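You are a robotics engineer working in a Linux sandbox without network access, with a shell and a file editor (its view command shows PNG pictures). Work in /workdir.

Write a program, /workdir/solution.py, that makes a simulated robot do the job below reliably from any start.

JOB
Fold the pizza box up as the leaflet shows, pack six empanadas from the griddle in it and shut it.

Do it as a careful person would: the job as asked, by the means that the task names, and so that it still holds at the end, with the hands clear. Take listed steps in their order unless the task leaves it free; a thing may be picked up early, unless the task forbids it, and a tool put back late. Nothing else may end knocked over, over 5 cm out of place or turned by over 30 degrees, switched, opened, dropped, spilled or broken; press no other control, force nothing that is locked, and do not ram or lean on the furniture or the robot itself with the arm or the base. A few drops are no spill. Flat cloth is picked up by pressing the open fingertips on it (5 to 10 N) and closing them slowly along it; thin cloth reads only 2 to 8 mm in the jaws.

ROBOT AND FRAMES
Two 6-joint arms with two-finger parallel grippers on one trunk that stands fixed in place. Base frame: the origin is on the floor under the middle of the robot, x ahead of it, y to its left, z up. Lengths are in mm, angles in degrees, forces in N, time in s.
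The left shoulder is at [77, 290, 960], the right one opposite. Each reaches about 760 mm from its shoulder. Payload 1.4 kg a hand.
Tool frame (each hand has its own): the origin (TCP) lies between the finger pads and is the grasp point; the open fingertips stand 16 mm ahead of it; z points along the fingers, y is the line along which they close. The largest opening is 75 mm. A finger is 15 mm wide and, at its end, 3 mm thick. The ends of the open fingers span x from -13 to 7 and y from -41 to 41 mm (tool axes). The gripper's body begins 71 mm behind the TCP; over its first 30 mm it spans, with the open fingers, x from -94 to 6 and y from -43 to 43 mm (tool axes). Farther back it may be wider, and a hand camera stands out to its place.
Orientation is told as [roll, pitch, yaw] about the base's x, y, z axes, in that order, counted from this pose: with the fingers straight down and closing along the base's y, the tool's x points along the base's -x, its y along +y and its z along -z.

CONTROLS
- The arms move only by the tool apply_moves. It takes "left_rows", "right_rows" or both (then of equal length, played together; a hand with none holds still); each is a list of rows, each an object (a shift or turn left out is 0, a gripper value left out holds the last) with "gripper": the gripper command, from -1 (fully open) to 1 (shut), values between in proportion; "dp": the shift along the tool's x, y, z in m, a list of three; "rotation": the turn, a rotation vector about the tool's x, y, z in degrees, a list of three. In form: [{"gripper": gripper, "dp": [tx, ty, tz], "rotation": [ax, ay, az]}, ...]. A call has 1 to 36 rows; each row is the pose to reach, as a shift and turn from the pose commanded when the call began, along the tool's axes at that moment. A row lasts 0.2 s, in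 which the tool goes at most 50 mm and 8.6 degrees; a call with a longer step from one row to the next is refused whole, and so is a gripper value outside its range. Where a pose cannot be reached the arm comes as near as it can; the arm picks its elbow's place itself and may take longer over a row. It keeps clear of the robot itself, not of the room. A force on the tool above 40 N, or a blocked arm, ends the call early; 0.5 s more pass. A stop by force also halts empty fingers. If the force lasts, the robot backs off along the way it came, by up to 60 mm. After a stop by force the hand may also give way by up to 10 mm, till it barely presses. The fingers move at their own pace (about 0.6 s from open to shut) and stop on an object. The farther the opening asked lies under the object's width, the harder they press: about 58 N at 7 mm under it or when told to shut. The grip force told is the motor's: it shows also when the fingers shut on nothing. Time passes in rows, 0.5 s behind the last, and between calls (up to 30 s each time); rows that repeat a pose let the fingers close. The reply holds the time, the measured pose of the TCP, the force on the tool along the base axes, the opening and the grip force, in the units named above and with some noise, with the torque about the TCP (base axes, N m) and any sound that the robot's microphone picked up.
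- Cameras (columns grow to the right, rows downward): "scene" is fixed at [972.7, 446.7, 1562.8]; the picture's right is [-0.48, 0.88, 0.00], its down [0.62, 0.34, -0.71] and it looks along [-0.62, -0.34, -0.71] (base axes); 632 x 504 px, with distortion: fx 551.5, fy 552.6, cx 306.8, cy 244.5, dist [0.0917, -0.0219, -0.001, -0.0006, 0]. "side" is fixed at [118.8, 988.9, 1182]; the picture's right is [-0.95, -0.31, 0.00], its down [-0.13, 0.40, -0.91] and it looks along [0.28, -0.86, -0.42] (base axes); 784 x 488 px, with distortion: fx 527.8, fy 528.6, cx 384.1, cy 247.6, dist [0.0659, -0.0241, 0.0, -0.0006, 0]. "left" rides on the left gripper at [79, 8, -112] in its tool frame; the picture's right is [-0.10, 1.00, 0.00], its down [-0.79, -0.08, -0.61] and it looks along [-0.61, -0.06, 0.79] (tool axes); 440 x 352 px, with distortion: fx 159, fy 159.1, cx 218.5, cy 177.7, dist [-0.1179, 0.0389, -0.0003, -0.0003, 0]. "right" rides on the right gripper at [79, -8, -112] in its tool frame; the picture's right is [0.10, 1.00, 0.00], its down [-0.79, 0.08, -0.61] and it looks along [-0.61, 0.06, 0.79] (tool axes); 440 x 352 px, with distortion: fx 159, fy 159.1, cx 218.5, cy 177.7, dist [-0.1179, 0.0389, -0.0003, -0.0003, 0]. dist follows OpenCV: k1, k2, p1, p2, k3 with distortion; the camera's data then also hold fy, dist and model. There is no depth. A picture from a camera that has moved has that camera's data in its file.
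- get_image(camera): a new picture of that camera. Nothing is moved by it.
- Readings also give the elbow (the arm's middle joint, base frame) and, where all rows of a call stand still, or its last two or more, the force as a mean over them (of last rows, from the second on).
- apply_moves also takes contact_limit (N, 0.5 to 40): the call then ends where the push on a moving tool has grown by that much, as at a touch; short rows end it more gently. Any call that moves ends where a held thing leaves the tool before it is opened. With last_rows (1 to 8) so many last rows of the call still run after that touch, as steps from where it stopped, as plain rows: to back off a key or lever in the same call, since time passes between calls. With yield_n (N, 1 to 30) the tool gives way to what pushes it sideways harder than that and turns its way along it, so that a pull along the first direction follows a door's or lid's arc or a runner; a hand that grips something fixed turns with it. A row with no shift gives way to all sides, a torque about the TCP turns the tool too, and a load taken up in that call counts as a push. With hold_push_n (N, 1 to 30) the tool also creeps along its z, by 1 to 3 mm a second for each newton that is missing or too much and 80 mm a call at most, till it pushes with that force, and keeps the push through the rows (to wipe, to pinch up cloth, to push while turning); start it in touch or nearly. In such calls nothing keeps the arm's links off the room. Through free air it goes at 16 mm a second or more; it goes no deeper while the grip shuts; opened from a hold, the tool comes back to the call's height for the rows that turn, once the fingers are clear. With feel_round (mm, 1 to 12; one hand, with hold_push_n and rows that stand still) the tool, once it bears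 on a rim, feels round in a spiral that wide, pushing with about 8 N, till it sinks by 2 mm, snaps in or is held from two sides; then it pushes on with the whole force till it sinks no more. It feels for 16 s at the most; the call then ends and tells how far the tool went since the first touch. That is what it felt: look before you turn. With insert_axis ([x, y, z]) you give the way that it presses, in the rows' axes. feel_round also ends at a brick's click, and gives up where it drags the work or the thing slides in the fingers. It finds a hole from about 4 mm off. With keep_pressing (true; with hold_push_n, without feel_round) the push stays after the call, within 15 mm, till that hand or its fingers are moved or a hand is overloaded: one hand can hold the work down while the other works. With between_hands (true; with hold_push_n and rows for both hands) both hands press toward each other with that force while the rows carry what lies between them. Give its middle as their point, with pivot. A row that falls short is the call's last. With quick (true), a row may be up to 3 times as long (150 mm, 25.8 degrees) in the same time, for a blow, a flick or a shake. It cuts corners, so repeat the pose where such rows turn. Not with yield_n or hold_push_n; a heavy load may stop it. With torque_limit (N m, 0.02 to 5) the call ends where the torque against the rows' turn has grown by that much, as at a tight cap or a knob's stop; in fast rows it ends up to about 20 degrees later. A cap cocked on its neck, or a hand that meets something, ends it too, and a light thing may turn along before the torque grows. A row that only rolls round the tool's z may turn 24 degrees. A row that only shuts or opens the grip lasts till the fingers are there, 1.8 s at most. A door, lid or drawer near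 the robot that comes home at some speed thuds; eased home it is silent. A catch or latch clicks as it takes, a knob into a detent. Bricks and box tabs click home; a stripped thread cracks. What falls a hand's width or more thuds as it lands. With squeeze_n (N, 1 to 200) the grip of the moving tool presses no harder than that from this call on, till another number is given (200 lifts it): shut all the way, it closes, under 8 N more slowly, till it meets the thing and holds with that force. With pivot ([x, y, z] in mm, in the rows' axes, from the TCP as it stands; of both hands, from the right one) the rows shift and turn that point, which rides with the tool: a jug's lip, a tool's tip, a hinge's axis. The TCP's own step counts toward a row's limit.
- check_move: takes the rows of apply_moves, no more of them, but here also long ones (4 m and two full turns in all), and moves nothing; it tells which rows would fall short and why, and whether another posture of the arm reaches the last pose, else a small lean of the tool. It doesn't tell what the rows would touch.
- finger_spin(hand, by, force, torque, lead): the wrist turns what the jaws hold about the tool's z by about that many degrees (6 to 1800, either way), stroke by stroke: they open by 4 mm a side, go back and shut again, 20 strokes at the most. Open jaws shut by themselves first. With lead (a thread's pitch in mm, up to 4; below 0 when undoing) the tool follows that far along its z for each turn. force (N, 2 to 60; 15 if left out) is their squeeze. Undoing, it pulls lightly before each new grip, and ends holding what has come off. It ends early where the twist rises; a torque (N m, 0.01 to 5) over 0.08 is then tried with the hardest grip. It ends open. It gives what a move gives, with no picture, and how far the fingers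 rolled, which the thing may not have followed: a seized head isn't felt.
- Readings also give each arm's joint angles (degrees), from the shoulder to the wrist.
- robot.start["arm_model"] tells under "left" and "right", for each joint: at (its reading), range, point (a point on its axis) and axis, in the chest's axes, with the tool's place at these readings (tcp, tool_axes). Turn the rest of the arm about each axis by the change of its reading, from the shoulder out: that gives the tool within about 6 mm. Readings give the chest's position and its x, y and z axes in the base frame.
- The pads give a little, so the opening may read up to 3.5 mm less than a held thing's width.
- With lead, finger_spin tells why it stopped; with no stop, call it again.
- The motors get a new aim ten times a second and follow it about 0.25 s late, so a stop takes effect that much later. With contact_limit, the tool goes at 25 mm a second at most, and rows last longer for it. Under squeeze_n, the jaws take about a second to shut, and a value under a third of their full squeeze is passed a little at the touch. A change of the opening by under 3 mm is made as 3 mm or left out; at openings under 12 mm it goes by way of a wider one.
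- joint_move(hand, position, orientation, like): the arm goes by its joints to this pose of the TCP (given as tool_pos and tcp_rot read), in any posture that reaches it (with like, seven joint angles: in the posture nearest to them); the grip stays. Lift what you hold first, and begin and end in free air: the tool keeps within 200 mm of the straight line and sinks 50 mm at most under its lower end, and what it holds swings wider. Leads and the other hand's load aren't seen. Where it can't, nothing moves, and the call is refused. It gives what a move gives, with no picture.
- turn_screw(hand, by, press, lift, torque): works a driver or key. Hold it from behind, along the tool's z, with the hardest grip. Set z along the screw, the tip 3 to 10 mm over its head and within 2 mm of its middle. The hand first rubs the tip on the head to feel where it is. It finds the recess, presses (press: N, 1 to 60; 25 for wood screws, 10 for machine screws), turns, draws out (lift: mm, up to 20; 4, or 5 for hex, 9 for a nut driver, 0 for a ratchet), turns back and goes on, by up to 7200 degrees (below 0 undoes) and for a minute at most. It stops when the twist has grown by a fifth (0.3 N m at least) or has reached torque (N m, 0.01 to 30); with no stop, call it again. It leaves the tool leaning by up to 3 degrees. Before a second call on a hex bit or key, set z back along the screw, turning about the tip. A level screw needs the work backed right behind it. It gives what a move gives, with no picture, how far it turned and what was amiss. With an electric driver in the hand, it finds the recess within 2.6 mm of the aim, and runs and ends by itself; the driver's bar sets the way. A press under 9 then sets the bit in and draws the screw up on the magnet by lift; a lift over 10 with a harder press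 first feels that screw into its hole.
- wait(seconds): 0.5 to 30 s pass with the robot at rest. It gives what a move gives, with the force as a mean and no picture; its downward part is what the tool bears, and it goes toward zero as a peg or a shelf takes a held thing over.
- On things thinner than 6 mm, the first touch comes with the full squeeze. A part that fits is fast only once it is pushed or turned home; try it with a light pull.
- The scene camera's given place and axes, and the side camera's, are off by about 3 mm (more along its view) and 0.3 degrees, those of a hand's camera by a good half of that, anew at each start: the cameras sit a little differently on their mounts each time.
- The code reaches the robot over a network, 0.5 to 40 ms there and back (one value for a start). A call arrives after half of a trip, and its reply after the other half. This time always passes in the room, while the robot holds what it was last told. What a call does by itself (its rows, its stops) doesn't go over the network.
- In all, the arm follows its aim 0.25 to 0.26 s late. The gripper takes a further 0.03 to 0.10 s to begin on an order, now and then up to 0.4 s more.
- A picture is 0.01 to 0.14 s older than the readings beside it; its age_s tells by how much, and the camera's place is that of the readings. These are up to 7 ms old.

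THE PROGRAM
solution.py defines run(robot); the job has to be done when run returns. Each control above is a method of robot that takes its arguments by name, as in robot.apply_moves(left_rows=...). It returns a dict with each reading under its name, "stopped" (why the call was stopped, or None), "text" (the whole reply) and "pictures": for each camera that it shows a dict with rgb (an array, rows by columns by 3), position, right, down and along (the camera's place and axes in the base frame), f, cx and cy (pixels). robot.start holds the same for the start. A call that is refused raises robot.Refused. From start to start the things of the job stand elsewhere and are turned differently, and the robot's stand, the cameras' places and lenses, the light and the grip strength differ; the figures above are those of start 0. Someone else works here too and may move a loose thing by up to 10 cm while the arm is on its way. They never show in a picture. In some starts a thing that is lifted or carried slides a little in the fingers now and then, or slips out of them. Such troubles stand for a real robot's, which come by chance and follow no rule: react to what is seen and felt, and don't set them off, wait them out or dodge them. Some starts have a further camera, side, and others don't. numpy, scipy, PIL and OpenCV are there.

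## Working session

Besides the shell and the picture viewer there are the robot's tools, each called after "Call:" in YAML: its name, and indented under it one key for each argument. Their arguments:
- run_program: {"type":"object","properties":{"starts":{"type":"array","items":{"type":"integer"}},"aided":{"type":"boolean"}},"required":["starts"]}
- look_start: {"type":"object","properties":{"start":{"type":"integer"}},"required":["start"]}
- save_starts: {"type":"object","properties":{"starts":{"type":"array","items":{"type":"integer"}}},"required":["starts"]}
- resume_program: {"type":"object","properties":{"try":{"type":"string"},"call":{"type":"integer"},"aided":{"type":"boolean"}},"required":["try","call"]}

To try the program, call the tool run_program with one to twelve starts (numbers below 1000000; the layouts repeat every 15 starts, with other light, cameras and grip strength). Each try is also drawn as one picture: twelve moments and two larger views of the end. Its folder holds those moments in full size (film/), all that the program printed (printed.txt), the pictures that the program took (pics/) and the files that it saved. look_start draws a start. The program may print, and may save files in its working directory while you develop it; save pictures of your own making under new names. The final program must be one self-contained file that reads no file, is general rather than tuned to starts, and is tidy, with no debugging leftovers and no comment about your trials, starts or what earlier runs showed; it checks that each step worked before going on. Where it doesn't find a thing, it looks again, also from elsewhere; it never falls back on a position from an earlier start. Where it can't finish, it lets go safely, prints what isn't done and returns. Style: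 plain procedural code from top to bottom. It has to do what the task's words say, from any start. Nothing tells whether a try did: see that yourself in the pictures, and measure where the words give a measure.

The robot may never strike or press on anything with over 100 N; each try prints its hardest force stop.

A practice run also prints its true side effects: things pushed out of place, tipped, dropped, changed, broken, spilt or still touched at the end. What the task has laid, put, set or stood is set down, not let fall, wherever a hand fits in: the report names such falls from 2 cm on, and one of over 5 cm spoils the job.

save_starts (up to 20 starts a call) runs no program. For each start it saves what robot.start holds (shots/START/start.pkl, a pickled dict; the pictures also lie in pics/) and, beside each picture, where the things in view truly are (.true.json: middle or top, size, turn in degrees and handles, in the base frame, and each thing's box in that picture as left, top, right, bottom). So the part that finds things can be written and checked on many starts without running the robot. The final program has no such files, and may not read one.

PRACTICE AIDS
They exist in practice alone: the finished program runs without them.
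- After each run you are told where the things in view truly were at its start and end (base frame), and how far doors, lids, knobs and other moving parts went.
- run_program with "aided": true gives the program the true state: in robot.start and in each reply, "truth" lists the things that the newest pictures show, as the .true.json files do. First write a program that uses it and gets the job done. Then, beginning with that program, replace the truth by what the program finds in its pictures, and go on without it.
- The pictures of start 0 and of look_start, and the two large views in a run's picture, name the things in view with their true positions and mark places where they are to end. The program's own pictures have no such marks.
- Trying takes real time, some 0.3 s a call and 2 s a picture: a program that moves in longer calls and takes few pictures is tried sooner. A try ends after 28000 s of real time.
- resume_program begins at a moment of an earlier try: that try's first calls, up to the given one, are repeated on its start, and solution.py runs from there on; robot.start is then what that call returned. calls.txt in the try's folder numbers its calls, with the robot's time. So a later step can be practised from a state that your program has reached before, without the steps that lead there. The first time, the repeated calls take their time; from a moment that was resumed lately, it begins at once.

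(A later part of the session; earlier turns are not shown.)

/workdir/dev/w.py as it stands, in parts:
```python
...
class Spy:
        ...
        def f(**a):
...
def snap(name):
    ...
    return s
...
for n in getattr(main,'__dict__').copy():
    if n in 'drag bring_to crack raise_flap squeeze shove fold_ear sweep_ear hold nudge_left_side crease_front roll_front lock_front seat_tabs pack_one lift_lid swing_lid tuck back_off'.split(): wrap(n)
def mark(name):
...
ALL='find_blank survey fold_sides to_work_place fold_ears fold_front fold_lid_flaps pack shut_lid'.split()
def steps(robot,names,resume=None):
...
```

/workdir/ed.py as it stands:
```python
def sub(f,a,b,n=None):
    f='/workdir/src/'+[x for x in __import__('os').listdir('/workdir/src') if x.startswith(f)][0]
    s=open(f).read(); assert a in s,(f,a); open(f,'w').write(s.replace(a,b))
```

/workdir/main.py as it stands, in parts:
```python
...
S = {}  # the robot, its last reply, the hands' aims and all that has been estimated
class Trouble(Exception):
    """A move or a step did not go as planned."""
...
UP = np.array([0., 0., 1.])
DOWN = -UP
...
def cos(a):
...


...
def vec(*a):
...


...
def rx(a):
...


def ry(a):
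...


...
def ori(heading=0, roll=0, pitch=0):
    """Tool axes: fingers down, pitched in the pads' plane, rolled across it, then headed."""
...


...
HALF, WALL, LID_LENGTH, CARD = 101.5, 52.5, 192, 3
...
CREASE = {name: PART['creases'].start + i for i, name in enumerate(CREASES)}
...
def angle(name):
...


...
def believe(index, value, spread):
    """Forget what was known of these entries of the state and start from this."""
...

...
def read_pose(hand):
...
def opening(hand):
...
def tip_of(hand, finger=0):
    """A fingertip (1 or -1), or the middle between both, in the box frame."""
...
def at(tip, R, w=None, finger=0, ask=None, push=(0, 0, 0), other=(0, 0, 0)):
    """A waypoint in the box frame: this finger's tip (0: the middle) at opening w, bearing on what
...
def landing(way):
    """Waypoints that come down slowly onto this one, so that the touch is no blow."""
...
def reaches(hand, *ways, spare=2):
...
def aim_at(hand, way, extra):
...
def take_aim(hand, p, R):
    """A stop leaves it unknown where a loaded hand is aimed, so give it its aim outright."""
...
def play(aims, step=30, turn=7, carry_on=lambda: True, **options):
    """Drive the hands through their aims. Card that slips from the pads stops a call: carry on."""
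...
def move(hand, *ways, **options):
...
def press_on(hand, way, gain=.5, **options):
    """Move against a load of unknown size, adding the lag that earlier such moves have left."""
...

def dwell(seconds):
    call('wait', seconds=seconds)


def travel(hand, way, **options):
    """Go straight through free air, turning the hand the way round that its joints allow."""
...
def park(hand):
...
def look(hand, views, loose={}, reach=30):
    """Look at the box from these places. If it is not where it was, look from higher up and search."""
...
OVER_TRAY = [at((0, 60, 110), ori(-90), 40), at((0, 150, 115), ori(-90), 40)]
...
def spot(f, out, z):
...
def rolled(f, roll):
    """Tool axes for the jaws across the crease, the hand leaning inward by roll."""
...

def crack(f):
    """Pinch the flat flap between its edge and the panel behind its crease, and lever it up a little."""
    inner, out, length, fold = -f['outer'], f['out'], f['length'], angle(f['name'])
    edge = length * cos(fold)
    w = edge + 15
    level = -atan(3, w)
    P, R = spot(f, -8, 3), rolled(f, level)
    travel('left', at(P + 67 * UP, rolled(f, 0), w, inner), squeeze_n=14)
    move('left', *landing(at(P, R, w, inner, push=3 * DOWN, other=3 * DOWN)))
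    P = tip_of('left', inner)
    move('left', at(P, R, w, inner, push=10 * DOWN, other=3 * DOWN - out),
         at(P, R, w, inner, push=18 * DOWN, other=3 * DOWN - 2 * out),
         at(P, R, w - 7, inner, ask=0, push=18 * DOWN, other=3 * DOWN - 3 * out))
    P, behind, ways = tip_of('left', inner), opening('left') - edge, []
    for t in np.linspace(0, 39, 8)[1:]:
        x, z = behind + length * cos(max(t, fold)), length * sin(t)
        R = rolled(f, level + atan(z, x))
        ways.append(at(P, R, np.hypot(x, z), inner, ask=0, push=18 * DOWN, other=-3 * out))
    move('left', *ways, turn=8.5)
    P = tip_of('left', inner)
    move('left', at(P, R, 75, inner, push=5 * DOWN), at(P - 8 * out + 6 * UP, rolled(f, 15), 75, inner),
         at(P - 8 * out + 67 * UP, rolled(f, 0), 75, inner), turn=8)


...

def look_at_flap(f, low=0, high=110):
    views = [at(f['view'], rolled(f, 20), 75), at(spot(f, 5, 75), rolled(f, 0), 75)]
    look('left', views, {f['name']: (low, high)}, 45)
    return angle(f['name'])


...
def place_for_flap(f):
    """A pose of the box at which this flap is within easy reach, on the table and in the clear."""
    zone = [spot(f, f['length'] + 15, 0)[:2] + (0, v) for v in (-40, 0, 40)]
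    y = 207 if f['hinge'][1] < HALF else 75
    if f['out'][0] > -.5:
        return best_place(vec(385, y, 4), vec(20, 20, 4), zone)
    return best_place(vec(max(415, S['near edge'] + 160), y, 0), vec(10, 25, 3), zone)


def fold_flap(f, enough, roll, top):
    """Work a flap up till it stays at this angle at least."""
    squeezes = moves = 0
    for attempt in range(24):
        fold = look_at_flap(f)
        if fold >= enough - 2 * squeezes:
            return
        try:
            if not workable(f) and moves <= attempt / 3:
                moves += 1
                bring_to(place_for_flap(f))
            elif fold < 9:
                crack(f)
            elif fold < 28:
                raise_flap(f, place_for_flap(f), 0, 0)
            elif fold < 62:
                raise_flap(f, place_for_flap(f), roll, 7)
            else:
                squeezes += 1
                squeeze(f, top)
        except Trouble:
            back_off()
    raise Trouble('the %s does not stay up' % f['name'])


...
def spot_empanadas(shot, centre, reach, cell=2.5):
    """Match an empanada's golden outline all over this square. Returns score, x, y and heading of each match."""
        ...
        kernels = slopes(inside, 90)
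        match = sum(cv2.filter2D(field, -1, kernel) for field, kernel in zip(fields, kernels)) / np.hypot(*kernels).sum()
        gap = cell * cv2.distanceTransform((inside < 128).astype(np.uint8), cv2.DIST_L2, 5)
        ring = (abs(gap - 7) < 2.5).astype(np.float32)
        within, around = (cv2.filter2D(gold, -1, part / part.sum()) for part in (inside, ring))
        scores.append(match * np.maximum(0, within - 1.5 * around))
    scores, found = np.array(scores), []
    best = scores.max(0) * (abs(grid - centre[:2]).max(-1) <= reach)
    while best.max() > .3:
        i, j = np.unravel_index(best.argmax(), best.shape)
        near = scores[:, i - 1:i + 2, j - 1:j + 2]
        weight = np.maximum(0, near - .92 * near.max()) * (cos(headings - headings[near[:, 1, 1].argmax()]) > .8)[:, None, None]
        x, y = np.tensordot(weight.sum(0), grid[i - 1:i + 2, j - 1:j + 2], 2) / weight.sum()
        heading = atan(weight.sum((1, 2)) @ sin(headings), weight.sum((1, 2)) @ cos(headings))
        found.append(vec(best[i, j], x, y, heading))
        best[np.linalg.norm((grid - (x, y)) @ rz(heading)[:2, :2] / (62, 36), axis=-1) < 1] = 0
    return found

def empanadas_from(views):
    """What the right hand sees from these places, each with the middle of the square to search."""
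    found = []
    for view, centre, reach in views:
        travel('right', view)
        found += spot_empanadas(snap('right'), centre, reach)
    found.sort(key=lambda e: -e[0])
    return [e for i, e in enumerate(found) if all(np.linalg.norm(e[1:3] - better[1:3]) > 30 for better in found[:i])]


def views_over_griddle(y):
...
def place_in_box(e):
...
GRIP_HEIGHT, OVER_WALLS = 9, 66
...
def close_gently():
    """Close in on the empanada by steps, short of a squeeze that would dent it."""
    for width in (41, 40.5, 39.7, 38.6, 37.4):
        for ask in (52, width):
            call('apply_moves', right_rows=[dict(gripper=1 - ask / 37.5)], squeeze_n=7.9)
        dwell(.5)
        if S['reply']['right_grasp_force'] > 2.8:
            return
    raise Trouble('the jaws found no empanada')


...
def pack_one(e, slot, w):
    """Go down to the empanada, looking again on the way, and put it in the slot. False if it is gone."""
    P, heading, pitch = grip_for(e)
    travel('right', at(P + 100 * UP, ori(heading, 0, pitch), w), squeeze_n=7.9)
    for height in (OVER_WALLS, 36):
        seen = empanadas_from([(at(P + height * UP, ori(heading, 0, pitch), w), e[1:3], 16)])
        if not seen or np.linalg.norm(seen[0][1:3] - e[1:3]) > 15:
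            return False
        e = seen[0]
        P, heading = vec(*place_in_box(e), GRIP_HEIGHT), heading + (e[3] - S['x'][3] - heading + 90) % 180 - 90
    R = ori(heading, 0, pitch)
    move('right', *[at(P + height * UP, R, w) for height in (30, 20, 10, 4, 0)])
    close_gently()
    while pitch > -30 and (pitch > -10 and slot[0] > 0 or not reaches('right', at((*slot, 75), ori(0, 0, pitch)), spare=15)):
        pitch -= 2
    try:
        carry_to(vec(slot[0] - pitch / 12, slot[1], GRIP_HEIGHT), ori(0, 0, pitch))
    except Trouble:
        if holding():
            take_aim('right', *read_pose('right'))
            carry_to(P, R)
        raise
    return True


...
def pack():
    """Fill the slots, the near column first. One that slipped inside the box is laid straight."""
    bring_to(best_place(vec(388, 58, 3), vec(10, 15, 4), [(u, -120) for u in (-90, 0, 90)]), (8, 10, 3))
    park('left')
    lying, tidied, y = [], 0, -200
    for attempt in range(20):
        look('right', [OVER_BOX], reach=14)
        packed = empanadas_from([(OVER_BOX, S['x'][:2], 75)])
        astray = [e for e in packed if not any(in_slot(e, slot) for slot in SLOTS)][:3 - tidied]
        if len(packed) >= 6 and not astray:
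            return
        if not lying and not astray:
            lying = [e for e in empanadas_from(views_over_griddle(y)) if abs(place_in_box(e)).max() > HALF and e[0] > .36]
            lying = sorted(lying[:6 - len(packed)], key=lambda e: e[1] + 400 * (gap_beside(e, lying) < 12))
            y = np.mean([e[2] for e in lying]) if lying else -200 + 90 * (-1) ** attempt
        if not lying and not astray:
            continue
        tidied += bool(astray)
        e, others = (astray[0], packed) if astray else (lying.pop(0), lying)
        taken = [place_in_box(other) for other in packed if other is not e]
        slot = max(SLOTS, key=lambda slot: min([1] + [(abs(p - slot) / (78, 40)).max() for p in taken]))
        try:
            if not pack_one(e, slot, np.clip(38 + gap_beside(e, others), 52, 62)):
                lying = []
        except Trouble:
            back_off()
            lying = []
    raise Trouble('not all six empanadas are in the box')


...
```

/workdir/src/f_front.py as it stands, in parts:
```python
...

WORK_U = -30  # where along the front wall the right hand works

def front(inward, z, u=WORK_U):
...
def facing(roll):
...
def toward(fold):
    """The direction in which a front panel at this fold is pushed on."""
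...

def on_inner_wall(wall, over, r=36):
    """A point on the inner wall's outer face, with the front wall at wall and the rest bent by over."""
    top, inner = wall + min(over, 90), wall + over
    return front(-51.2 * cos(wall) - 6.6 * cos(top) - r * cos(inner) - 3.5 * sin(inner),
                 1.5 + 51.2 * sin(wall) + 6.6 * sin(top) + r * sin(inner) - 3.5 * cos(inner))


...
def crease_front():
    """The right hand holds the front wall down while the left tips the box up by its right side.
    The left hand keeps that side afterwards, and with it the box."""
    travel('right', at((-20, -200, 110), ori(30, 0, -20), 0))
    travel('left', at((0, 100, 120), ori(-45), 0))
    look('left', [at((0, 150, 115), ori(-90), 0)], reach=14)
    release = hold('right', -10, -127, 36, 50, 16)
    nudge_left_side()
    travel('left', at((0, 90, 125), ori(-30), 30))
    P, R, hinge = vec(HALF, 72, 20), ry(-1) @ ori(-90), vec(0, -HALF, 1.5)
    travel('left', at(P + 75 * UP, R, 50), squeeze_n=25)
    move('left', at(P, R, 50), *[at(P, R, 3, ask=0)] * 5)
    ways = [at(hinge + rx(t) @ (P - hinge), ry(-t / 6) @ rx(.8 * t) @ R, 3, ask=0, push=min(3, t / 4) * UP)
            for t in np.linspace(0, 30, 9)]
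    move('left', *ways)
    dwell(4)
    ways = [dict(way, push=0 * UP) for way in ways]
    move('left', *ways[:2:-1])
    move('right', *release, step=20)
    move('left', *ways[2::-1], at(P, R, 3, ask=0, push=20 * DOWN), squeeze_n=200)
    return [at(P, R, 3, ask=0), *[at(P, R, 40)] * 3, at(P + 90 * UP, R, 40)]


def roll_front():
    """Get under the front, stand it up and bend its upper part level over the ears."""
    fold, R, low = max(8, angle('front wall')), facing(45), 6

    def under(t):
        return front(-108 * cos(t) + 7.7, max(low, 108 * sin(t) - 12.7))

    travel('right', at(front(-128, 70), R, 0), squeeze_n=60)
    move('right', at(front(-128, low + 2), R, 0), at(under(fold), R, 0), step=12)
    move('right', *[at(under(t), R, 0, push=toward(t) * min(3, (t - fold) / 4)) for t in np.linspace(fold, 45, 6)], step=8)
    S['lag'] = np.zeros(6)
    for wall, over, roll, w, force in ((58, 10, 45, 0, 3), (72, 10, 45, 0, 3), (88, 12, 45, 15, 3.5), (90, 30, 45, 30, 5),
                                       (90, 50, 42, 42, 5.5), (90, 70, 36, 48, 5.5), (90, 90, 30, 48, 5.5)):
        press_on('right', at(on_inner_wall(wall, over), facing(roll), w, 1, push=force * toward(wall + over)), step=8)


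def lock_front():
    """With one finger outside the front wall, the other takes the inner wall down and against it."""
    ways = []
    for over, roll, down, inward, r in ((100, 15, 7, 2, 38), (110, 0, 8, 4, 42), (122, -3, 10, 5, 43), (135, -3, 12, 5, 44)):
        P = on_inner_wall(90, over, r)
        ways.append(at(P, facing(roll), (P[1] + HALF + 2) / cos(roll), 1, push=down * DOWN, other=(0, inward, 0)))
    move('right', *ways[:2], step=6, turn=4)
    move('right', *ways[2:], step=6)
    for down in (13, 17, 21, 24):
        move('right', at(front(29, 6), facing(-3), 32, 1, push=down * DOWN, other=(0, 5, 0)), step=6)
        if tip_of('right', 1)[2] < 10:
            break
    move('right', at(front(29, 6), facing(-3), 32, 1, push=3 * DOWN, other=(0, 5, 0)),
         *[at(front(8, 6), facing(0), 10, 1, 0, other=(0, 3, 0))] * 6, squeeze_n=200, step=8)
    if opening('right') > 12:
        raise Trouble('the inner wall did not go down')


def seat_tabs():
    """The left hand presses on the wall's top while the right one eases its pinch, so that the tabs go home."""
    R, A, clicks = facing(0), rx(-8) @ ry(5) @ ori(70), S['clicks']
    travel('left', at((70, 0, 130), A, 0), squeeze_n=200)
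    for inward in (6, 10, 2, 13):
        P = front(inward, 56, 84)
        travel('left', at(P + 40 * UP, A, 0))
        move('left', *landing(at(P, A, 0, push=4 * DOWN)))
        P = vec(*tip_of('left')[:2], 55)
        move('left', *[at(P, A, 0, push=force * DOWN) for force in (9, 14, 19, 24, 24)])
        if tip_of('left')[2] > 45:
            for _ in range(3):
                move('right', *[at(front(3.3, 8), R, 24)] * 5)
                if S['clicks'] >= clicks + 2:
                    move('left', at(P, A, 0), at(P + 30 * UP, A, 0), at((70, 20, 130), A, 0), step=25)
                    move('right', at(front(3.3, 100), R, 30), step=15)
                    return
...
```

View /workdir/dev/out/a.png

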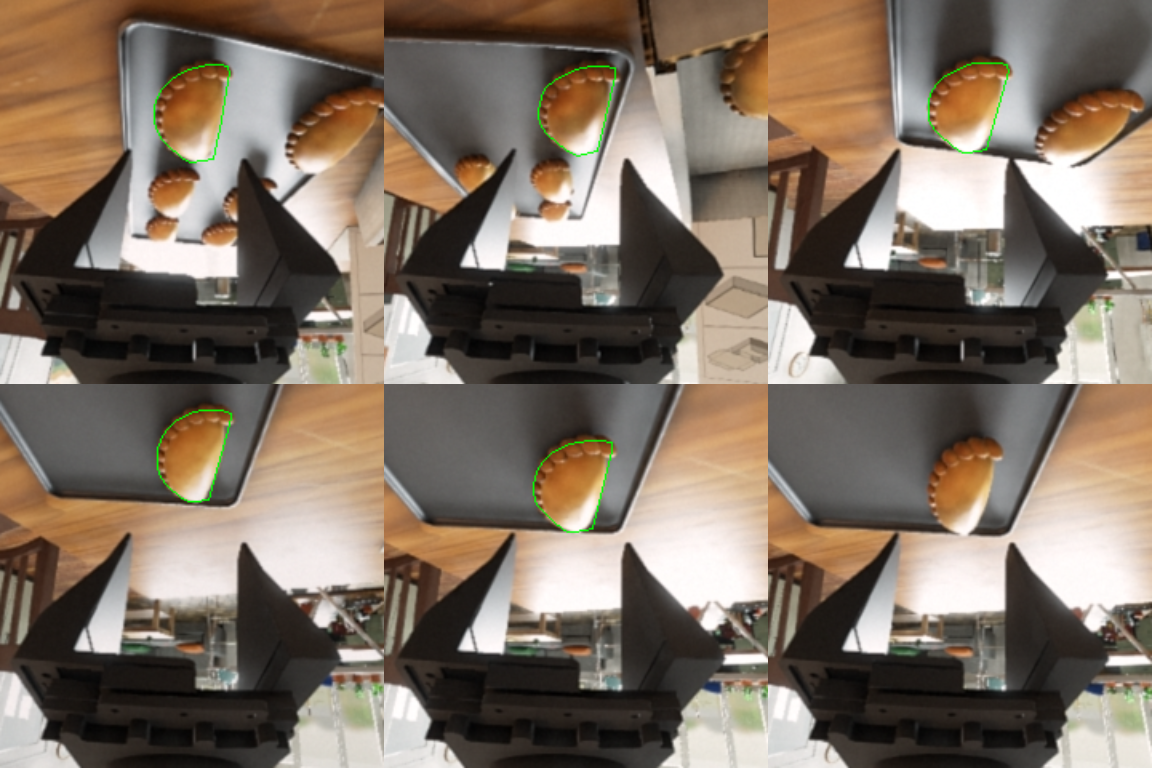

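```bash
cd /workdir
cat > /tmp/e1.py <<'E'
from ed import sub
# ---- crack
sub('e_','''def crack(f):
    """Pinch the flat flap between its edge and the panel behind its crease, and lever it up a little."""
    inner, out, length, fold = -f['outer'], f['out'], f['length'], angle(f['name'])
''','''def crack(f, effort):
    """Pinch the flat flap between its edge and the panel behind its crease, and lever it up a little.
    A stiff crease takes more effort: a harder pinch, and time to yield."""
    inner, out, length, fold = -f['outer'], f['out'], f['length'], angle(f['name'])
    down = (18 + 3 * effort) * DOWN
''')
sub('e_',"rolled(f, 0), w, inner), squeeze_n=14)\n    move('left', *landing(at(P, R, w, inner, push=3 * DOWN, other=3 * DOWN)))","rolled(f, 0), w, inner), squeeze_n=14 + 2 * effort)\n    move('left', *landing(at(P, R, w, inner, push=3 * DOWN, other=3 * DOWN)))")
sub('e_','''         at(P, R, w, inner, push=18 * DOWN, other=3 * DOWN - 2 * out),
         at(P, R, w - 7, inner, ask=0, push=18 * DOWN, other=3 * DOWN - 3 * out))
''','''         at(P, R, w, inner, push=down, other=3 * DOWN - 2 * out),
         *[at(P, R, w - 7, inner, ask=0, push=down, other=3 * DOWN - 3 * out)] * 3)
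''')
sub('e_','''    for t in np.linspace(0, 39, 8)[1:]:''','''    for t in np.linspace(0, 39, 8)[1:] if effort == 0 else np.r_[4, 8, np.linspace(12, 26, 24), 29, 32, 36]:''')
sub('e_',"ask=0, push=18 * DOWN, other=-3 * out))","ask=0, push=down, other=-3 * out))")
sub('e_','''    squeezes = moves = 0
''','''    squeezes = moves = cracks = 0
''')
sub('e_','''            elif fold < 9:
                crack(f)
''','''            elif fold < max(9, 16 - cracks):
                cracks += 1
                crack(f, (cracks - 1) % 4 if fold < 4 else 0)
''')
sub('e_','''def look_at_flap(f, low=0, high=110):
    views = [at(f['view'], rolled(f, 20), 75), at(spot(f, 5, 75), rolled(f, 0), 75)]
    look('left', views, {f['name']: (low, high)}, 45)
''','''def look_at_flap(f):
    aslant = [view for view in (at(f['view'], rolled(f, roll), 75) for roll in (20, 12, 4, -4)) if reaches('left', view)]
    look('left', aslant[:1] + [at(spot(f, 5, 75), rolled(f, 0), 75)], {f['name']: (0, 110)}, 45)
''')
sub('e_',"S['near edge'] + 160","S['near edge'] + 118")
# ---- front
sub('c_','''def dwell(seconds):''','''def set_jaws(hand, w):
    play({hand: [(*S['aim'][hand], w)]})


def dwell(seconds):''')
sub('f_','''    move('left', *ways[2::-1], at(P, R, 3, ask=0, push=20 * DOWN), squeeze_n=200)
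''','''    move('left', *ways[2::-1], at(P, R, 3, ask=0, push=10 * DOWN), at(P, ry(-3) @ R, 3, ask=0, push=20 * DOWN), squeeze_n=200)
''')
s=open('/workdir/src/f_front.py').read()
i=s.index("    S['lag'] = np.zeros(6)\n    for wall, over")
s=s[:i]+'''    S['lag'] = np.zeros(6)
    for wall, w in ((58, 0), (72, 0), (88, 15)):
        press_on('right', at(on_inner_wall(wall, 10, 38), R, w, 1, push=3 * toward(wall + 10)), step=8)


def astride(over, roll, down, inward, r):
    """One finger on the inner wall, the other against the outside of the front wall."""
    P = on_inner_wall(90, over, r)
    return at(P, facing(roll), (P[1] + HALF + 2) / cos(roll), 1, push=down * DOWN, other=(0, inward, 0))


def bend_front():
    """Bend the upper part of the front over, past the ears' tops."""
    for attempt in range(3):
        for over, roll, w in ((30, 45, 30), (50, 42, 44), (70, 36, 52), (90, 30, 52)):
            press_on('right', at(on_inner_wall(90, over, 42), facing(roll), w, 1, push=5 * toward(90 + over)), step=8)
        move('right', astride(100, 15, 7, 2, 40), astride(110, 0, 8, 4, 42), step=6, turn=4)
        if tip_of('right', 1)[2] < 48:
            return
        S['lag'] = np.zeros(6)
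        move('right', *[at(on_inner_wall(90, over, 44), facing(roll), w, 1, push=2 * toward(90 + over))
                        for over, roll, w in ((80, 30, 52), (50, 42, 44), (25, 45, 30))], step=8)
    raise Trouble('the inner wall catches on the ears')


def lock_front():
    """Take the inner wall down and pinch it against the front wall."""
    move('right', astride(122, -3, 10, 5, 43), astride(135, -3, 12, 5, 44), step=6)
    for down in (13, 17, 21, 24):
        move('right', at(front(29, 6), facing(-3), 32, 1, push=down * DOWN, other=(0, 5, 0)), step=6)
        if tip_of('right', 1)[2] < 10:
            break
    move('right', at(front(29, 6), facing(-3), 32, 1, push=3 * DOWN, other=(0, 5, 0)),
         *[at(front(8, 6), facing(0), 10, 1, 0, other=(0, 3, 0))] * 6, squeeze_n=200, step=8)
    if opening('right') > 12:
        raise Trouble('the inner wall did not go down')
    p, R = read_pose('right')
    take_aim('right', p + 3 * DOWN, R)
    believe([CREASE[name] for name in FRONT], (90, 65, 115, 90, 90, 89, 89), (1, 7, 7, 1, 1, 1, 1))


def seat_tabs(clicks):
    """The right hand's jaws guide the inner wall, by one gap after another, while the left presses on its top."""
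    A = rx(-8) @ ry(5) @ ori(70)
    travel('left', at((70, 0, 130), A, 0), squeeze_n=200)
    for inward in (6, 9, 3, 6):
        look('left', [at(front(inward, 100, 84), A, 0)], reach=14)
        move('left', *landing(at(front(inward, 57, 84), A, 0, push=3 * DOWN)))
        P = vec(*tip_of('left')[:2], 55)
        for gap in (10.3, 9.5, 11.1, 8.8, 12, 20):
            set_jaws('right', 20)
            set_jaws('right', gap)
            move('left', *[at(P, A, 0, push=force * DOWN) for force in (6, 10, 14, 18, 22, 24, 24, 24)])
            if S['clicks'] >= clicks + 2:
                set_jaws('right', 26)
                dwell(4)
                move('left', at(P, A, 0), at(P + 30 * UP, A, 0), at((70, 20, 130), A, 0), step=25)
                move('right', at(tip_of('right') + 90 * UP, facing(0), 30), step=15)
                return
            move('left', at(P, A, 0, push=DOWN))
        set_jaws('right', 0)
        move('left', at(P + 40 * UP, A, 0), step=15)
    raise Trouble('the tabs did not click home')


def fold_front():
    release, clicks = crease_front(), S['clicks']
    look('right', [at(front(-70, 105), facing(20), 0)], {'front wall': (8, 20)}, 10)
    raise_front()
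    bend_front()
    lock_front()
    move('left', *release)
    seat_tabs(clicks)
    S['locked'] = FRONT
    believe([CREASE[name] for name in FRONT], 90, 1)
    park('right')
    look('left', OVER_TRAY)
'''
s=s.replace('''def roll_front():
    """Get under the front, stand it up and bend its upper part level over the ears."""''','''def raise_front():
    """Get a finger under the front and stand it up."""''')
s=s.replace('''WORK_U = -30''','''FRONT = ['front wall', 'wall top', 'inner wall', 'left front ear', 'right front ear', 'left side', 'right side']
WORK_U = -30''')
s=s.replace("def on_inner_wall(wall, over, r=36):","def on_inner_wall(wall, over, r):")
open('/workdir/src/f_front.py','w').write(s)
# ---- packing
sub('h_','while best.max() > .3:','while best.max() > .2:')
sub('h_','''def empanadas_from(views):
    """What the right hand sees from these places, each with the middle of the square to search."""''','''def empanadas_from(views, least=.3):
    """What the right hand sees from these places, each with the middle of the square to search."""''')
sub('h_',"        found += spot_empanadas(snap('right'), centre, reach)\n","        found += [e for e in spot_empanadas(snap('right'), centre, reach) if e[0] > least]\n")
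sub('h_','''    for height in (OVER_WALLS, 36):
        seen = empanadas_from([(at(P + height * UP, ori(heading, 0, pitch), w), e[1:3], 16)])
        if not seen or np.linalg.norm(seen[0][1:3] - e[1:3]) > 15:
            return False
        e = seen[0]
''','''    trail = np.zeros(3)
    for height in (OVER_WALLS, 36):
        view = at(P + height * UP - trail, ori(heading, 0, pitch), w)
        seen = [other for other in empanadas_from([(view, e[1:3], 40)], .2) if np.linalg.norm(other[1:3] - e[1:3]) < 15]
        if not seen:
            return False
        e, trail = seen[0], tip_of('right') - view['tip']
''')
sub('h_',"    move('right', *[at(P + height * UP, R, w) for height in (30, 20, 10, 4, 0)])","    move('right', *[at(P + height * UP - trail, R, w) for height in (30, 20, 10, 4, 0)])")
sub('h_',"for width in (41, 40.5, 39.7, 38.6, 37.4):","for width in (43.5, 42.3, 41.2, 40.3, 39.4, 38.4, 37.2):")
sub('h_','''[e for e in empanadas_from(views_over_griddle(y)) if abs(place_in_box(e)).max() > HALF and e[0] > .36]''','''[e for e in empanadas_from(views_over_griddle(y), .37 - .008 * attempt) if abs(place_in_box(e)).max() > HALF]''')
E
python3 - <<'E'
exec(open('/tmp/e1.py').read())
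E
sed -i "s/roll_front lock_front/raise_front bend_front lock_front/" dev/w.py; sed -i "s/after('roll_front'/after('raise_front'/; s/after('crack',lambda f: seta(f\['name'\],12))/after('crack',lambda f,e: seta(f['name'],17))/" dry; ./build; cat dev/dry_more.py | head -20; ./dry 106_start9 fold_ears fold_front fold_lid_flaps | cut -c1-200; cat runs/103_start*/solution.py | head -40
```

```text
EM=[vec(.7,x,y,5) for x in(242,345,447) for y in(-224,-301)]; INB=[]
def fake_e(views):
    views=list(views)
    for v,c,r in views: travel('right',v)
    if len(views)==1 and views[0][2]<50: return [vec(.7,*views[0][1],5)]
    return list(INB) if len(views)==1 else list(EM)
main.empanadas_from=fake_e
def done(e,slot,w):
    EM[:]=[x for x in EM if x is not e]; INB.append(vec(.7,*(S['x'][:3]+box_frame()[1]@vec(*slot,0))[:2],S['x'][3])); print(e,slot,w,grip_for(e)[1:])
after('pack_one',done)
main.snap=lambda n: None
def flat():
    travel('left', at((20, 300, 250), ori(0, 0, -5), 75)); return True
main.lid_lies_flat=flat
after('tuck',lambda: seta('lid',92))
def shut():
    for v in main.FRONT_VIEWS: travel('right',v)
    return True
main.lid_is_shut=shut
fold_front calls 42, 95 s, pictures 5 box [383. 209.   5.]
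fold_lid_flaps calls 139, 322 s, pictures 37 box [384.  75.   4.]
fold_front:1285/crease_front:1193/nudge_left_side:1182 gap 15 [array([-93.,  57.,  54.]), array([ -17., -111.,   31.])]
fold_front:1285/crease_front:1200 gap 27 [array([104.,  33., 121.]), array([ -17., -111.,   31.])]
fold_front:1285/crease_front:1203 gap 27 [array([104.,  33., 121.]), array([ -17., -111.,   31.])]
fold_front:1288/bend_front:1235 gap 27 [array([106.,  72.,  38.]), array([-42., -55.,  66.])]
fold_front:1289/lock_front:1246 gap 25 [array([106.,  72.,  38.]), array([-42., -55.,  57.])]
import sys; sys.path.insert(0,'/workdir/dev')
from empx import *
def run(robot): steps(robot,['find_blank','survey',collect])
import sys; sys.path.insert(0,'/workdir/dev')
from empx import *
def run(robot): steps(robot,['find_blank','survey',collect])
import sys; sys.path.insert(0,'/workdir/dev')
from empx import *
def run(robot): steps(robot,['find_blank','survey',collect])
import sys; sys.path.insert(0,'/workdir/dev')
from empx import *
def run(robot): steps(robot,['find_blank','survey',collect])
import sys; sys.path.insert(0,'/workdir/dev')
from empx import *
def run(robot): steps(robot,['find_blank','survey',collect])
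```

```bash
cd /workdir; sed -i 's/def fake_e(views):/def fake_e(views,least=0):/' dev/dry_more.py; ./dry 106_start9 fold_lid_flaps pack | tail -5 | cut -c1-200; cat > solution.py <<'E'
import sys; sys.path.insert(0,'/workdir/dev')
from w import *
def run(robot): steps(robot,ALL[:6],resume='106')
E
cat > lg <<'E'
#!/bin/bash
# lg RUNDIR FROM TO [width]: detailed log between two patterns
awk "/$2/{f=1} /${3:-XXXX}/{f=0} f" /workdir/runs/$1/log.txt | grep -v '^\.' | grep -v 'take_aim\|back_off:' | sed 's/^\([0-9]*\) [a-z_]*\//\1 /; s/stopped in row \([0-9]*\).*hand):/row\1/; s/the held thing left the tool.*/LEFT/; s/the force on the tool passed.*/40N/' | cut -c1-${4:-140}
E
chmod +x lg
```

```text
[   1.  345. -224.    5.] [-45.  52.] 62.0 (np.float64(2.0), -30)
[   1.  345. -301.    5.] [ 45. -48.] 62 (np.float64(2.0), -30)
[   1.  447. -224.    5.] [45.  2.] 62.0 (np.float64(2.0), -30)
[   1.  447. -301.    5.] [45. 52.] 62 (np.float64(2.0), -30)
pack calls 83, 144 s, pictures 9 box [387.  58.   3.]
```

Call:
resume_program:
  try: "106_start0"
  call: 201
  aided: true

```text
start 0: the program ran to its end; ended at 458 s after 38 calls; force stops 0; side effects: wj box is still touched; wj box front is still touched; wj box inner is still touched; wj box right side is still touched; picture: runs/109_start0/film.png
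truly, at the start (base frame, mm): pizza box middle [303.0, 180.0, 741.0], turned -2.0 degrees; empanada middle [557.0, -196.0, 757.0], turned -5.0 degrees; pizza box inside top [303.0, 182.0, 743.0], turned -2.0 degrees; empanada middle [454.0, -190.0, 757.0], turned 3.0 degrees; empanada middle [352.0, -185.0, 757.0], turned -8.0 degrees; empanada middle [356.0, -107.0, 757.0], turned 1.0 degrees; empanada middle [459.0, -112.0, 757.0], turned -6.0 degrees; empanada middle [562.0, -118.0, 757.0], turned 2.0 degrees; sponge middle [210.0, -540.0, 836.0], turned 0.0 degrees; pizza box front wall middle [299.0, 53.0, 741.0], turned to -0.0 degrees (shut 90.0, open 0.0); pizza box wall top middle [298.0, 24.0, 741.0], turned to -0.0 degrees (shut 90.0, open 0.0); pastry ball middle [280.0, -670.0, 836.0], turned 41.0 degrees; pastry ball middle [210.0, -670.0, 836.0], turned 83.0 degrees; pizza box right side middle [430.0, 176.0, 741.0], turned to 0.0 degrees (shut 90.0, open 0.0); pizza box inner wall middle [297.0, -5.0, 741.0], turned to 0.0 degrees (shut 90.0, open 0.0); pizza box right front ear middle [426.0, 49.0, 741.0], turned to -0.0 degrees (shut 90.0, open 0.0)
truly, at the end (base frame, mm): pizza box middle [384.0, 208.0, 741.0], turned 3.0 degrees; empanada middle [557.0, -196.0, 757.0], turned -5.0 degrees; pizza box inside top [384.0, 210.0, 743.0], turned 3.0 degrees; empanada middle [454.0, -190.0, 757.0], turned 3.0 degrees; empanada middle [352.0, -185.0, 757.0], turned -8.0 degrees; empanada middle [356.0, -107.0, 757.0], turned 1.0 degrees; empanada middle [459.0, -112.0, 757.0], turned -6.0 degrees; empanada middle [562.0, -118.0, 757.0], turned 2.0 degrees; pizza box right back ear middle [451.0, 308.0, 766.0], turned to 94.3 degrees (shut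 90.0, open 0.0); pizza box front wall middle [389.0, 106.0, 767.0], turned to 89.6 degrees (shut 90.0, open 0.0); pizza box inner wall middle [388.0, 124.0, 780.0], turned to 127.2 degrees (shut 90.0, open 0.0); pizza box left front ear middle [315.0, 106.0, 769.0], turned to 89.5 degrees (shut 90.0, open 0.0); pizza box wall top middle [389.0, 107.0, 796.0], turned to 11.4 degrees (shut 90.0, open 0.0); pizza box right side middle [485.0, 213.0, 767.0], turned to 92.0 degrees (shut 90.0, open 0.0); pizza box right front ear middle [460.0, 114.0, 766.0], turned to 90.1 degrees (shut 90.0, open 0.0); pizza box left side middle [281.0, 203.0, 767.0], turned to 86.0 degrees (shut 90.0, open 0.0)
truly, parts that move: pizza box front wall turns from 90 (shut) to 0 (open) degrees: -0 at the start, -0 to 90.6 on the way, 89.6 at the end; pizza box wall top turns from 90 (shut) to 0 (open) degrees: -0 at the start, -0 to 42 on the way, 11.4 at the end; pizza box right side turns from 90 (shut) to 0 (open) degrees: 0 at the start, 0 to 136.1 on the way, 92 at the end; pizza box inner wall turns from 90 (shut) to 0 (open) degrees: 0 at the start, 0 to 127.2 on the way, 127.2 at the end; pizza box right front ear turns from 90 (shut) to 0 (open) degrees: -0 at the start, -2.4 to 153.5 on the way, 90.1 at the end; pizza box left side turns from 90 (shut) to 0 (open) degrees: 0 at the start, 0 to 135 on the way, 86 at the end; pizza box back wall turns from 90 (shut) to 0 (open) degrees: -0 at the start, -2.9 to 0.5 on the way, 0 at the end; pizza box right back ear turns from 90 (shut) to 0 (open) degrees: 0 at the start, -2.5 to 164.9 on the way, 94.3 at the end
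FAILED the inner wall did not go down
```

```bash
cd /workdir; ./lg 109_start0 'crease_front:.*F' | tail -n +5 | head -70
```

```text
216 crease_front:1204 r[-10,-129,92] F[-1,0,1] w0/45 box=(385,212,761,2,11)
217 crease_front:1205 l[97,68,17] F[-14,1,-20] w2/58 box=(387,209,741,2,0) RFE=88 BW=0
>> look t424/598 box 387,206,2 err [ 0. -3. -0.]  
== raise_front 
221 raise_front:1217 r[-29,-202,11] F[0,2,-3] w0/45 
222 raise_front:1218 r[-25,-167,70] F[1,3,4] w0/44 FW=40 WT=9 IW=8
223 raise_front:1221 r[-28,-145,88] F[1,3,5] w0/45 box=(386,209,741,2,0) FW=58 WT=8 IW=7 RFE=89
224 raise_front:1221 r[-30,-126,96] F[1,4,2] w0/44 FW=71
225 raise_front:1221 r[-32,-109,91][-32,-98,102] F[2,4,-2] w15/0 FW=88 WT=7 IW=6 RFE=90 LFE=89
== bend_front 
226 bend_front:1234 r[-33,-102,75][-33,-81,96] F[2,6,-3] w30/0 FW=90 WT=19 IW=13 LFE=92
227 bend_front:1234 r[-33,-101,59][-33,-68,88] F[4,9,-7] w44/1 box=(386,210,741,2,0) FW=91 WT=35 LFE=95
228 bend_front:1234 r[-31,-102,46][-31,-60,76] F[5,9,-11] w52/2 FW=90 WT=42 IW=26 LFE=96
229 bend_front:1234 r[-29,-103,27][-29,-57,53] F[4,7,-9] w52/1 WT=37 IW=66 LS=82 LFE=95
230 bend_front:1235 r[-31,-101,31][-31,-52,32] F[2,11,-4] w49/2 box=(386,210,742,2,0) FW=89 IW=81 LS=83 LFE=91 row9 LEFT
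233 bend_front:1235 r[-33,-100,30][-33,-50,31] F[2,9,-4] w49/2 
== lock_front 
234 lock_front:1246 r[-33,-101,11][-32,-59,10] F[-4,-4,-7] w42/2 box=(386,210,742,2,0) FW=90 WT=29 IW=106 LS=84 row7 LEFT
237 lock_front:1246 r[-35,-100,9][-35,-58,8] F[-4,-3,-7] w42/2 
238 lock_front:1248 r[-35,-99,7][-35,-61,6] F[-3,-7,-13] w38/53 WT=15 IW=123 LS=85
239 lock_front:1251 r[-29,-104,9][-29,-67,10] F[-3,-12,1] w37/46 box=(384,208,741,3,0) WT=11 IW=127 LS=86
!! lock_front the inner wall did not go down
!!!! the inner wall did not go down
>> END t458/694 box 387,206,2 err [ 3. -2. -1.] LS 79(86) FW 12(90) WT -0(11) IW -0(127) 
```

```bash
cd /workdir; cat > /tmp/e2.py <<'E'
from ed import sub
s=open('/workdir/src/f_front.py').read()
i=s.index("def astride("); j=s.index("def seat_tabs(")
s=s[:i]+'''def astride(w, z, roll, down, inward=5):
    """The inner fingertip at height z, the other finger against the outside of the front wall."""
    return at(front(w * cos(roll) - 2.5, z), facing(roll), w, 1, push=down * DOWN, other=(0, inward, 0))


def pinch_front():
    """Take the level inner wall down and against the front wall. False if it catches on the way."""
    move('right', astride(50, 49, 15, 7, 2), astride(46, 43, 0, 8, 4), step=6, turn=4)
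    if tip_of('right', 1)[2] > 48:
        return False
    for w, z, down in ((39, 36, 8), (33, 30, 9), (29, 24, 10)):
        move('right', astride(w, z, -3, down), step=6)
    for down in (13, 17, 21, 24):
        move('right', astride(29, 6, -3, down), step=6)
        if tip_of('right', 1)[2] < 10:
            break
    move('right', astride(29, 6, -3, 3), *[dict(astride(10, 6, 0, 0, 3), ask=0)] * 6, squeeze_n=200, step=8)
    return opening('right') < 12


def roll_front():
    """Bend the upper part of the front over the ears and down inside. The right hand keeps it pinched."""
    bends = (30, 45, 30), (50, 42, 44), (70, 36, 52), (90, 30, 52)
    for attempt in range(3):
        for over, roll, w in bends[2 * (attempt > 0):]:
            press_on('right', at(on_inner_wall(90, over, 41), facing(roll), w, 1, push=5 * toward(90 + over)), step=8)
        if pinch_front():
            p, R = read_pose('right')
            take_aim('right', p + 3 * DOWN, R)
            believe([CREASE[name] for name in FRONT], (90, 65, 115, 90, 90, 89, 89), (1, 7, 7, 1, 1, 1, 1))
            return
        S['lag'] = np.zeros(6)
        move('right', astride(70, tip_of('right', 1)[2] + 8, 0, 0, 3), astride(74, 84, 40, 0, 3), step=10)
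    raise Trouble('the inner wall did not go down')


'''+s[j:]
s=s.replace("    bend_front()\n    lock_front()\n","    roll_front()\n")
open('/workdir/src/f_front.py','w').write(s)
E
python3 - <<'E'
exec(open('/tmp/e2.py').read())
E
sed -i "s/raise_front bend_front lock_front/raise_front roll_front pinch_front/" dev/w.py; sed -i "s/8 if 'lock' in where()/8 if 'pinch' in where() or 'seat' in where()/" dry;  ./build; ./dry 106_start9 fold_ears fold_front | cut -c1-200
```

```text
fold_front calls 44, 96 s, pictures 5 box [383. 209.   5.]
fold_front:1285/crease_front:1193/nudge_left_side:1182 gap 15 [array([-93.,  57.,  54.]), array([ -17., -111.,   31.])]
fold_front:1285/crease_front:1200 gap 27 [array([104.,  33., 121.]), array([ -17., -111.,   31.])]
fold_front:1285/crease_front:1203 gap 27 [array([104.,  33., 121.]), array([ -17., -111.,   31.])]
```

Call:
resume_program:
  try: "106_start0"
  call: 201
  aided: true

```text
start 0: the program ran to its end; ended at 502 s after 64 calls; force stops 0; side effects: none; picture: runs/110_start0/film.png
truly, at the start (base frame, mm): pizza box middle [303.0, 180.0, 741.0], turned -2.0 degrees; empanada middle [557.0, -196.0, 757.0], turned -5.0 degrees; pizza box inside top [303.0, 182.0, 743.0], turned -2.0 degrees; empanada middle [454.0, -190.0, 757.0], turned 3.0 degrees; empanada middle [352.0, -185.0, 757.0], turned -8.0 degrees; empanada middle [356.0, -107.0, 757.0], turned 1.0 degrees; empanada middle [459.0, -112.0, 757.0], turned -6.0 degrees; empanada middle [562.0, -118.0, 757.0], turned 2.0 degrees; sponge middle [210.0, -540.0, 836.0], turned 0.0 degrees; pizza box front wall middle [299.0, 53.0, 741.0], turned to -0.0 degrees (shut 90.0, open 0.0); pizza box wall top middle [298.0, 24.0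, 741.0], turned to -0.0 degrees (shut 90.0, open 0.0); pastry ball middle [280.0, -670.0, 836.0], turned 41.0 degrees; pastry ball middle [210.0, -670.0, 836.0], turned 83.0 degrees; pizza box right side middle [430.0, 176.0, 741.0], turned to 0.0 degrees (shut 90.0, open 0.0); pizza box inner wall middle [297.0, -5.0, 741.0], turned to 0.0 degrees (shut 90.0, open 0.0); pizza box right front ear middle [426.0, 49.0, 741.0], turned to -0.0 degrees (shut 90.0, open 0.0)
truly, at the end (base frame, mm): pizza box middle [387.0, 213.0, 742.0], turned 1.0 degrees; empanada middle [557.0, -196.0, 757.0], turned -5.0 degrees; pizza box inside top [387.0, 214.0, 743.0], turned 1.0 degrees; empanada middle [454.0, -190.0, 757.0], turned 3.0 degrees; empanada middle [352.0, -185.0, 757.0], turned -8.0 degrees; empanada middle [356.0, -107.0, 757.0], turned 1.0 degrees; empanada middle [459.0, -112.0, 757.0], turned -6.0 degrees; empanada middle [562.0, -118.0, 757.0], turned 2.0 degrees; pizza box back wall middle [384.0, 340.0, 742.0], turned to -0.1 degrees (shut 90.0, open 0.0); pizza box left back ear middle [311.0, 306.0, 768.0], turned to 97.5 degrees (shut 90.0, open 0.0); pizza box right back ear middle [458.0, 310.0, 768.0], turned to 94.2 degrees (shut 90.0, open 0.0); pizza box lid middle [382.0, 462.0, 741.0], turned to 0.1 degrees (shut 90.0, open 0.0); sponge middle [210.0, -540.0, 836.0], turned 0.0 degrees; pizza box left lid wing middle [265.0, 463.0, 742.0], turned to 0.3 degrees (shut 90.0, open 0.0); pizza box right lid wing middle [499.0, 468.0, 742.0], turned to 0.8 degrees (shut 90.0, open 0.0); pizza box left side middle [285.0, 211.0, 767.0], turned to 88.8 degrees (shut 90.0, open 0.0)
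truly, parts that move: pizza box front wall turns from 90 (shut) to 0 (open) degrees: -0 at the start, -0 to 90.6 on the way, 89.5 at the end; pizza box wall top turns from 90 (shut) to 0 (open) degrees: -0 at the start, -0 to 79.8 on the way, 79.7 at the end; pizza box right side turns from 90 (shut) to 0 (open) degrees: 0 at the start, 0 to 92 on the way, 88.8 at the end; pizza box inner wall turns from 90 (shut) to 0 (open) degrees: 0 at the start, 0 to 123.1 on the way, 99.3 at the end; pizza box right front ear turns from 90 (shut) to 0 (open) degrees: -0 at the start, -0 to 90.2 on the way, 89.6 at the end; pizza box left front ear turns from 90 (shut) to 0 (open) degrees: 88.9 at the start, 88.3 to 96.4 on the way, 89.6 at the end; pizza box right back ear turns from 90 (shut) to 0 (open) degrees: 94.3 at the start, 94.2 to 94.3 on the way, 94.2 at the end; pizza box left back ear turns from 90 (shut) to 0 (open) degrees: 97.8 at the start, 97.5 to 97.8 on the way, 97.5 at the end
```

```bash
cd /workdir; ./lg 110_start0 '== roll_front' | head -70
```

```text
== roll_front 
226 roll_front:1249 r[-33,-101,74][-33,-80,95] F[2,6,-4] w30/0 FW=90 WT=20 IW=13 LFE=92
227 roll_front:1249 r[-33,-101,59][-33,-68,89] F[4,9,-8] w44/0 FW=91 WT=35 LFE=95
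228 roll_front:1249 r[-30,-103,46][-31,-60,77] F[4,9,-11] w52/3 FW=90 WT=42 IW=25 LFE=96
229 roll_front:1249 r[-29,-105,23][-28,-59,48] F[2,4,-7] w52/1 WT=39 IW=70 LS=83 LFE=94
== pinch_front 
230 pinch_front:1231 r[-31,-100,31][-31,-54,32] F[0,6,-4] w46/3 FW=89 WT=37 IW=89 LS=84 LFE=91
231 pinch_front:1235 r[-29,-101,33][-29,-64,33] F[14,41,-4] w37/6 box=(386,210,742,2,0) FW=90 WT=28 IW=108 row2 LEFT
234 pinch_front:1235 r[-31,-99,32][-31,-61,31] F[-2,4,-6] w38/3 
235 pinch_front:1235 r[-29,-101,32][-29,-69,31] F[-3,0,-10] w32/5 box=(386,211,742,2,0) WT=33 IW=111 LFE=91 row2 LEFT
238 pinch_front:1235 r[-32,-99,30][-32,-67,29] F[-2,0,-9] w32/3 
239 pinch_front:1235 r[-32,-99,27][-32,-70,26] F[0,4,-10] w29/4 WT=34 IW=114
240 pinch_front:1237 r[-30,-100,26][-30,-71,25] F[0,3,-20] w29/3 box=(385,211,742,2,0) WT=36 IW=115 row1 LEFT
243 pinch_front:1237 r[-36,-99,7][-36,-70,6] F[1,5,-13] w29/2 WT=35 IW=119 LS=87 LFE=90
244 pinch_front:1240 r[-32,-97,9][-32,-89,9] F[0,-1,-1] w8/58 box=(385,213,741,2,0) FW=91 WT=56 IW=123 LS=88
246 fold_front:1289 l[80,73,104][120,73,104] F[1,-1,3] w40/0 box=(386,213,742,1,0) IW=122
== seat_tabs 0 
>> look t472/250 box 383,211,2 err [-2. -2. -0.] WT 65(58) IW 115(122) 
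250 seat_tabs:1266 l[84,-95,58] F[-2,1,-4] w0/43 
251 set_jaws:645 r[-27,-105,10][-28,-85,10] F[0,-1,-1] w20/2 box=(385,211,742,2,0) WT=51 RS=88 IW=115
252 set_jaws:645 r[-28,-102,10][-28,-92,10] F[-1,-2,-1] w11/7 box=(386,213,742,1,0) WT=56 IW=121
253 seat_tabs:1271 l[82,-97,57] F[0,0,-25] w0/44 box=(387,213,742,1,0) WT=66 IW=113 row7 LEFT
256 seat_tabs:1271 l[83,-93,51] F[-2,1,-23] w0/44 WT=80 RS=89 IW=100 LS=89 heard: click, click
257 set_jaws:645 r[-28,-109,9][-28,-83,10] F[0,1,-1] w26/0 IW=99
258 seat_tabs:1274 
259 seat_tabs:1275 l[71,19,128] F[3,0,2] w0/43 
260 seat_tabs:1276 r[-28,-113,94][-29,-83,94] F[1,3,3] w30/0 
>> look t502/307 box 385,212,1 err [-2. -1. -0.] WT 90(80) IW 90(99) 
MARK fold_front 265
>> END t502/307 box 385,212,1 err [-2. -1. -0.] WT 90(80) IW 90(99) 
```

```bash
cd /workdir; cat > /tmp/e3.py <<'E'
from ed import sub
s=open('/workdir/src/f_front.py').read()
i=s.index("def seat_tabs("); j=s.index("def fold_front(")
s=s[:i]+'''def bear_down(P, R, forces):
    """Press the left fingertips down ever harder, as far as the arm's own limit lets them."""
    grip = S['aim']['right']
    try:
        move('left', *[at(P, R, 0, push=force * DOWN) for force in forces])
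    except Trouble:
        take_aim('right', *grip)
        take_aim('left', *aim_at('left', at(P, R, 0, push=12 * DOWN), 0)[:2])


def seat_tabs(clicks):
    """The right hand's jaws guide the inner wall, by one gap after another, while the left presses on its top."""
    A = rx(-8) @ ry(5) @ ori(70)
    travel('left', at((70, 0, 130), A, 0), squeeze_n=200)
    for inward in (7, 10, 4, 7):
        look('left', [at(front(inward, 100, 84), A, 0)], reach=14)
        move('left', *landing(at(front(inward, 57, 84), A, 0, push=3 * DOWN)))
        P = vec(*tip_of('left')[:2], 55)
        for gap in (10.3, 9.5, 11.1, 8.8, 12, 20):
            set_jaws('right', 20)
            set_jaws('right', gap)
            bear_down(P, A, (6, 10, 14, 18, 22, 24, 24, 24))
            if S['clicks'] >= clicks + 2:
                set_jaws('right', 26)
                bear_down(P, A, np.linspace(24, 33, 20))
                move('left', at(P, A, 0), at(P + 30 * UP, A, 0), at((70, 20, 130), A, 0), step=25)
                move('right', at(tip_of('right') + 90 * UP, facing(0), 30), step=15)
                return
            move('left', at(P, A, 0, push=DOWN))
        set_jaws('right', 0)
        move('left', at(P + 40 * UP, A, 0), step=15)
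    raise Trouble('the tabs did not click home')


'''+s[j:]
open('/workdir/src/f_front.py','w').write(s)
E
python3 - <<'E'
exec(open('/tmp/e3.py').read())
E
./build; cat > solution.py <<'E'
import sys; sys.path.insert(0,'/workdir/dev')
from w import *
def run(robot): steps(robot,ALL,resume='106')
E
```

```text
(no output)
```

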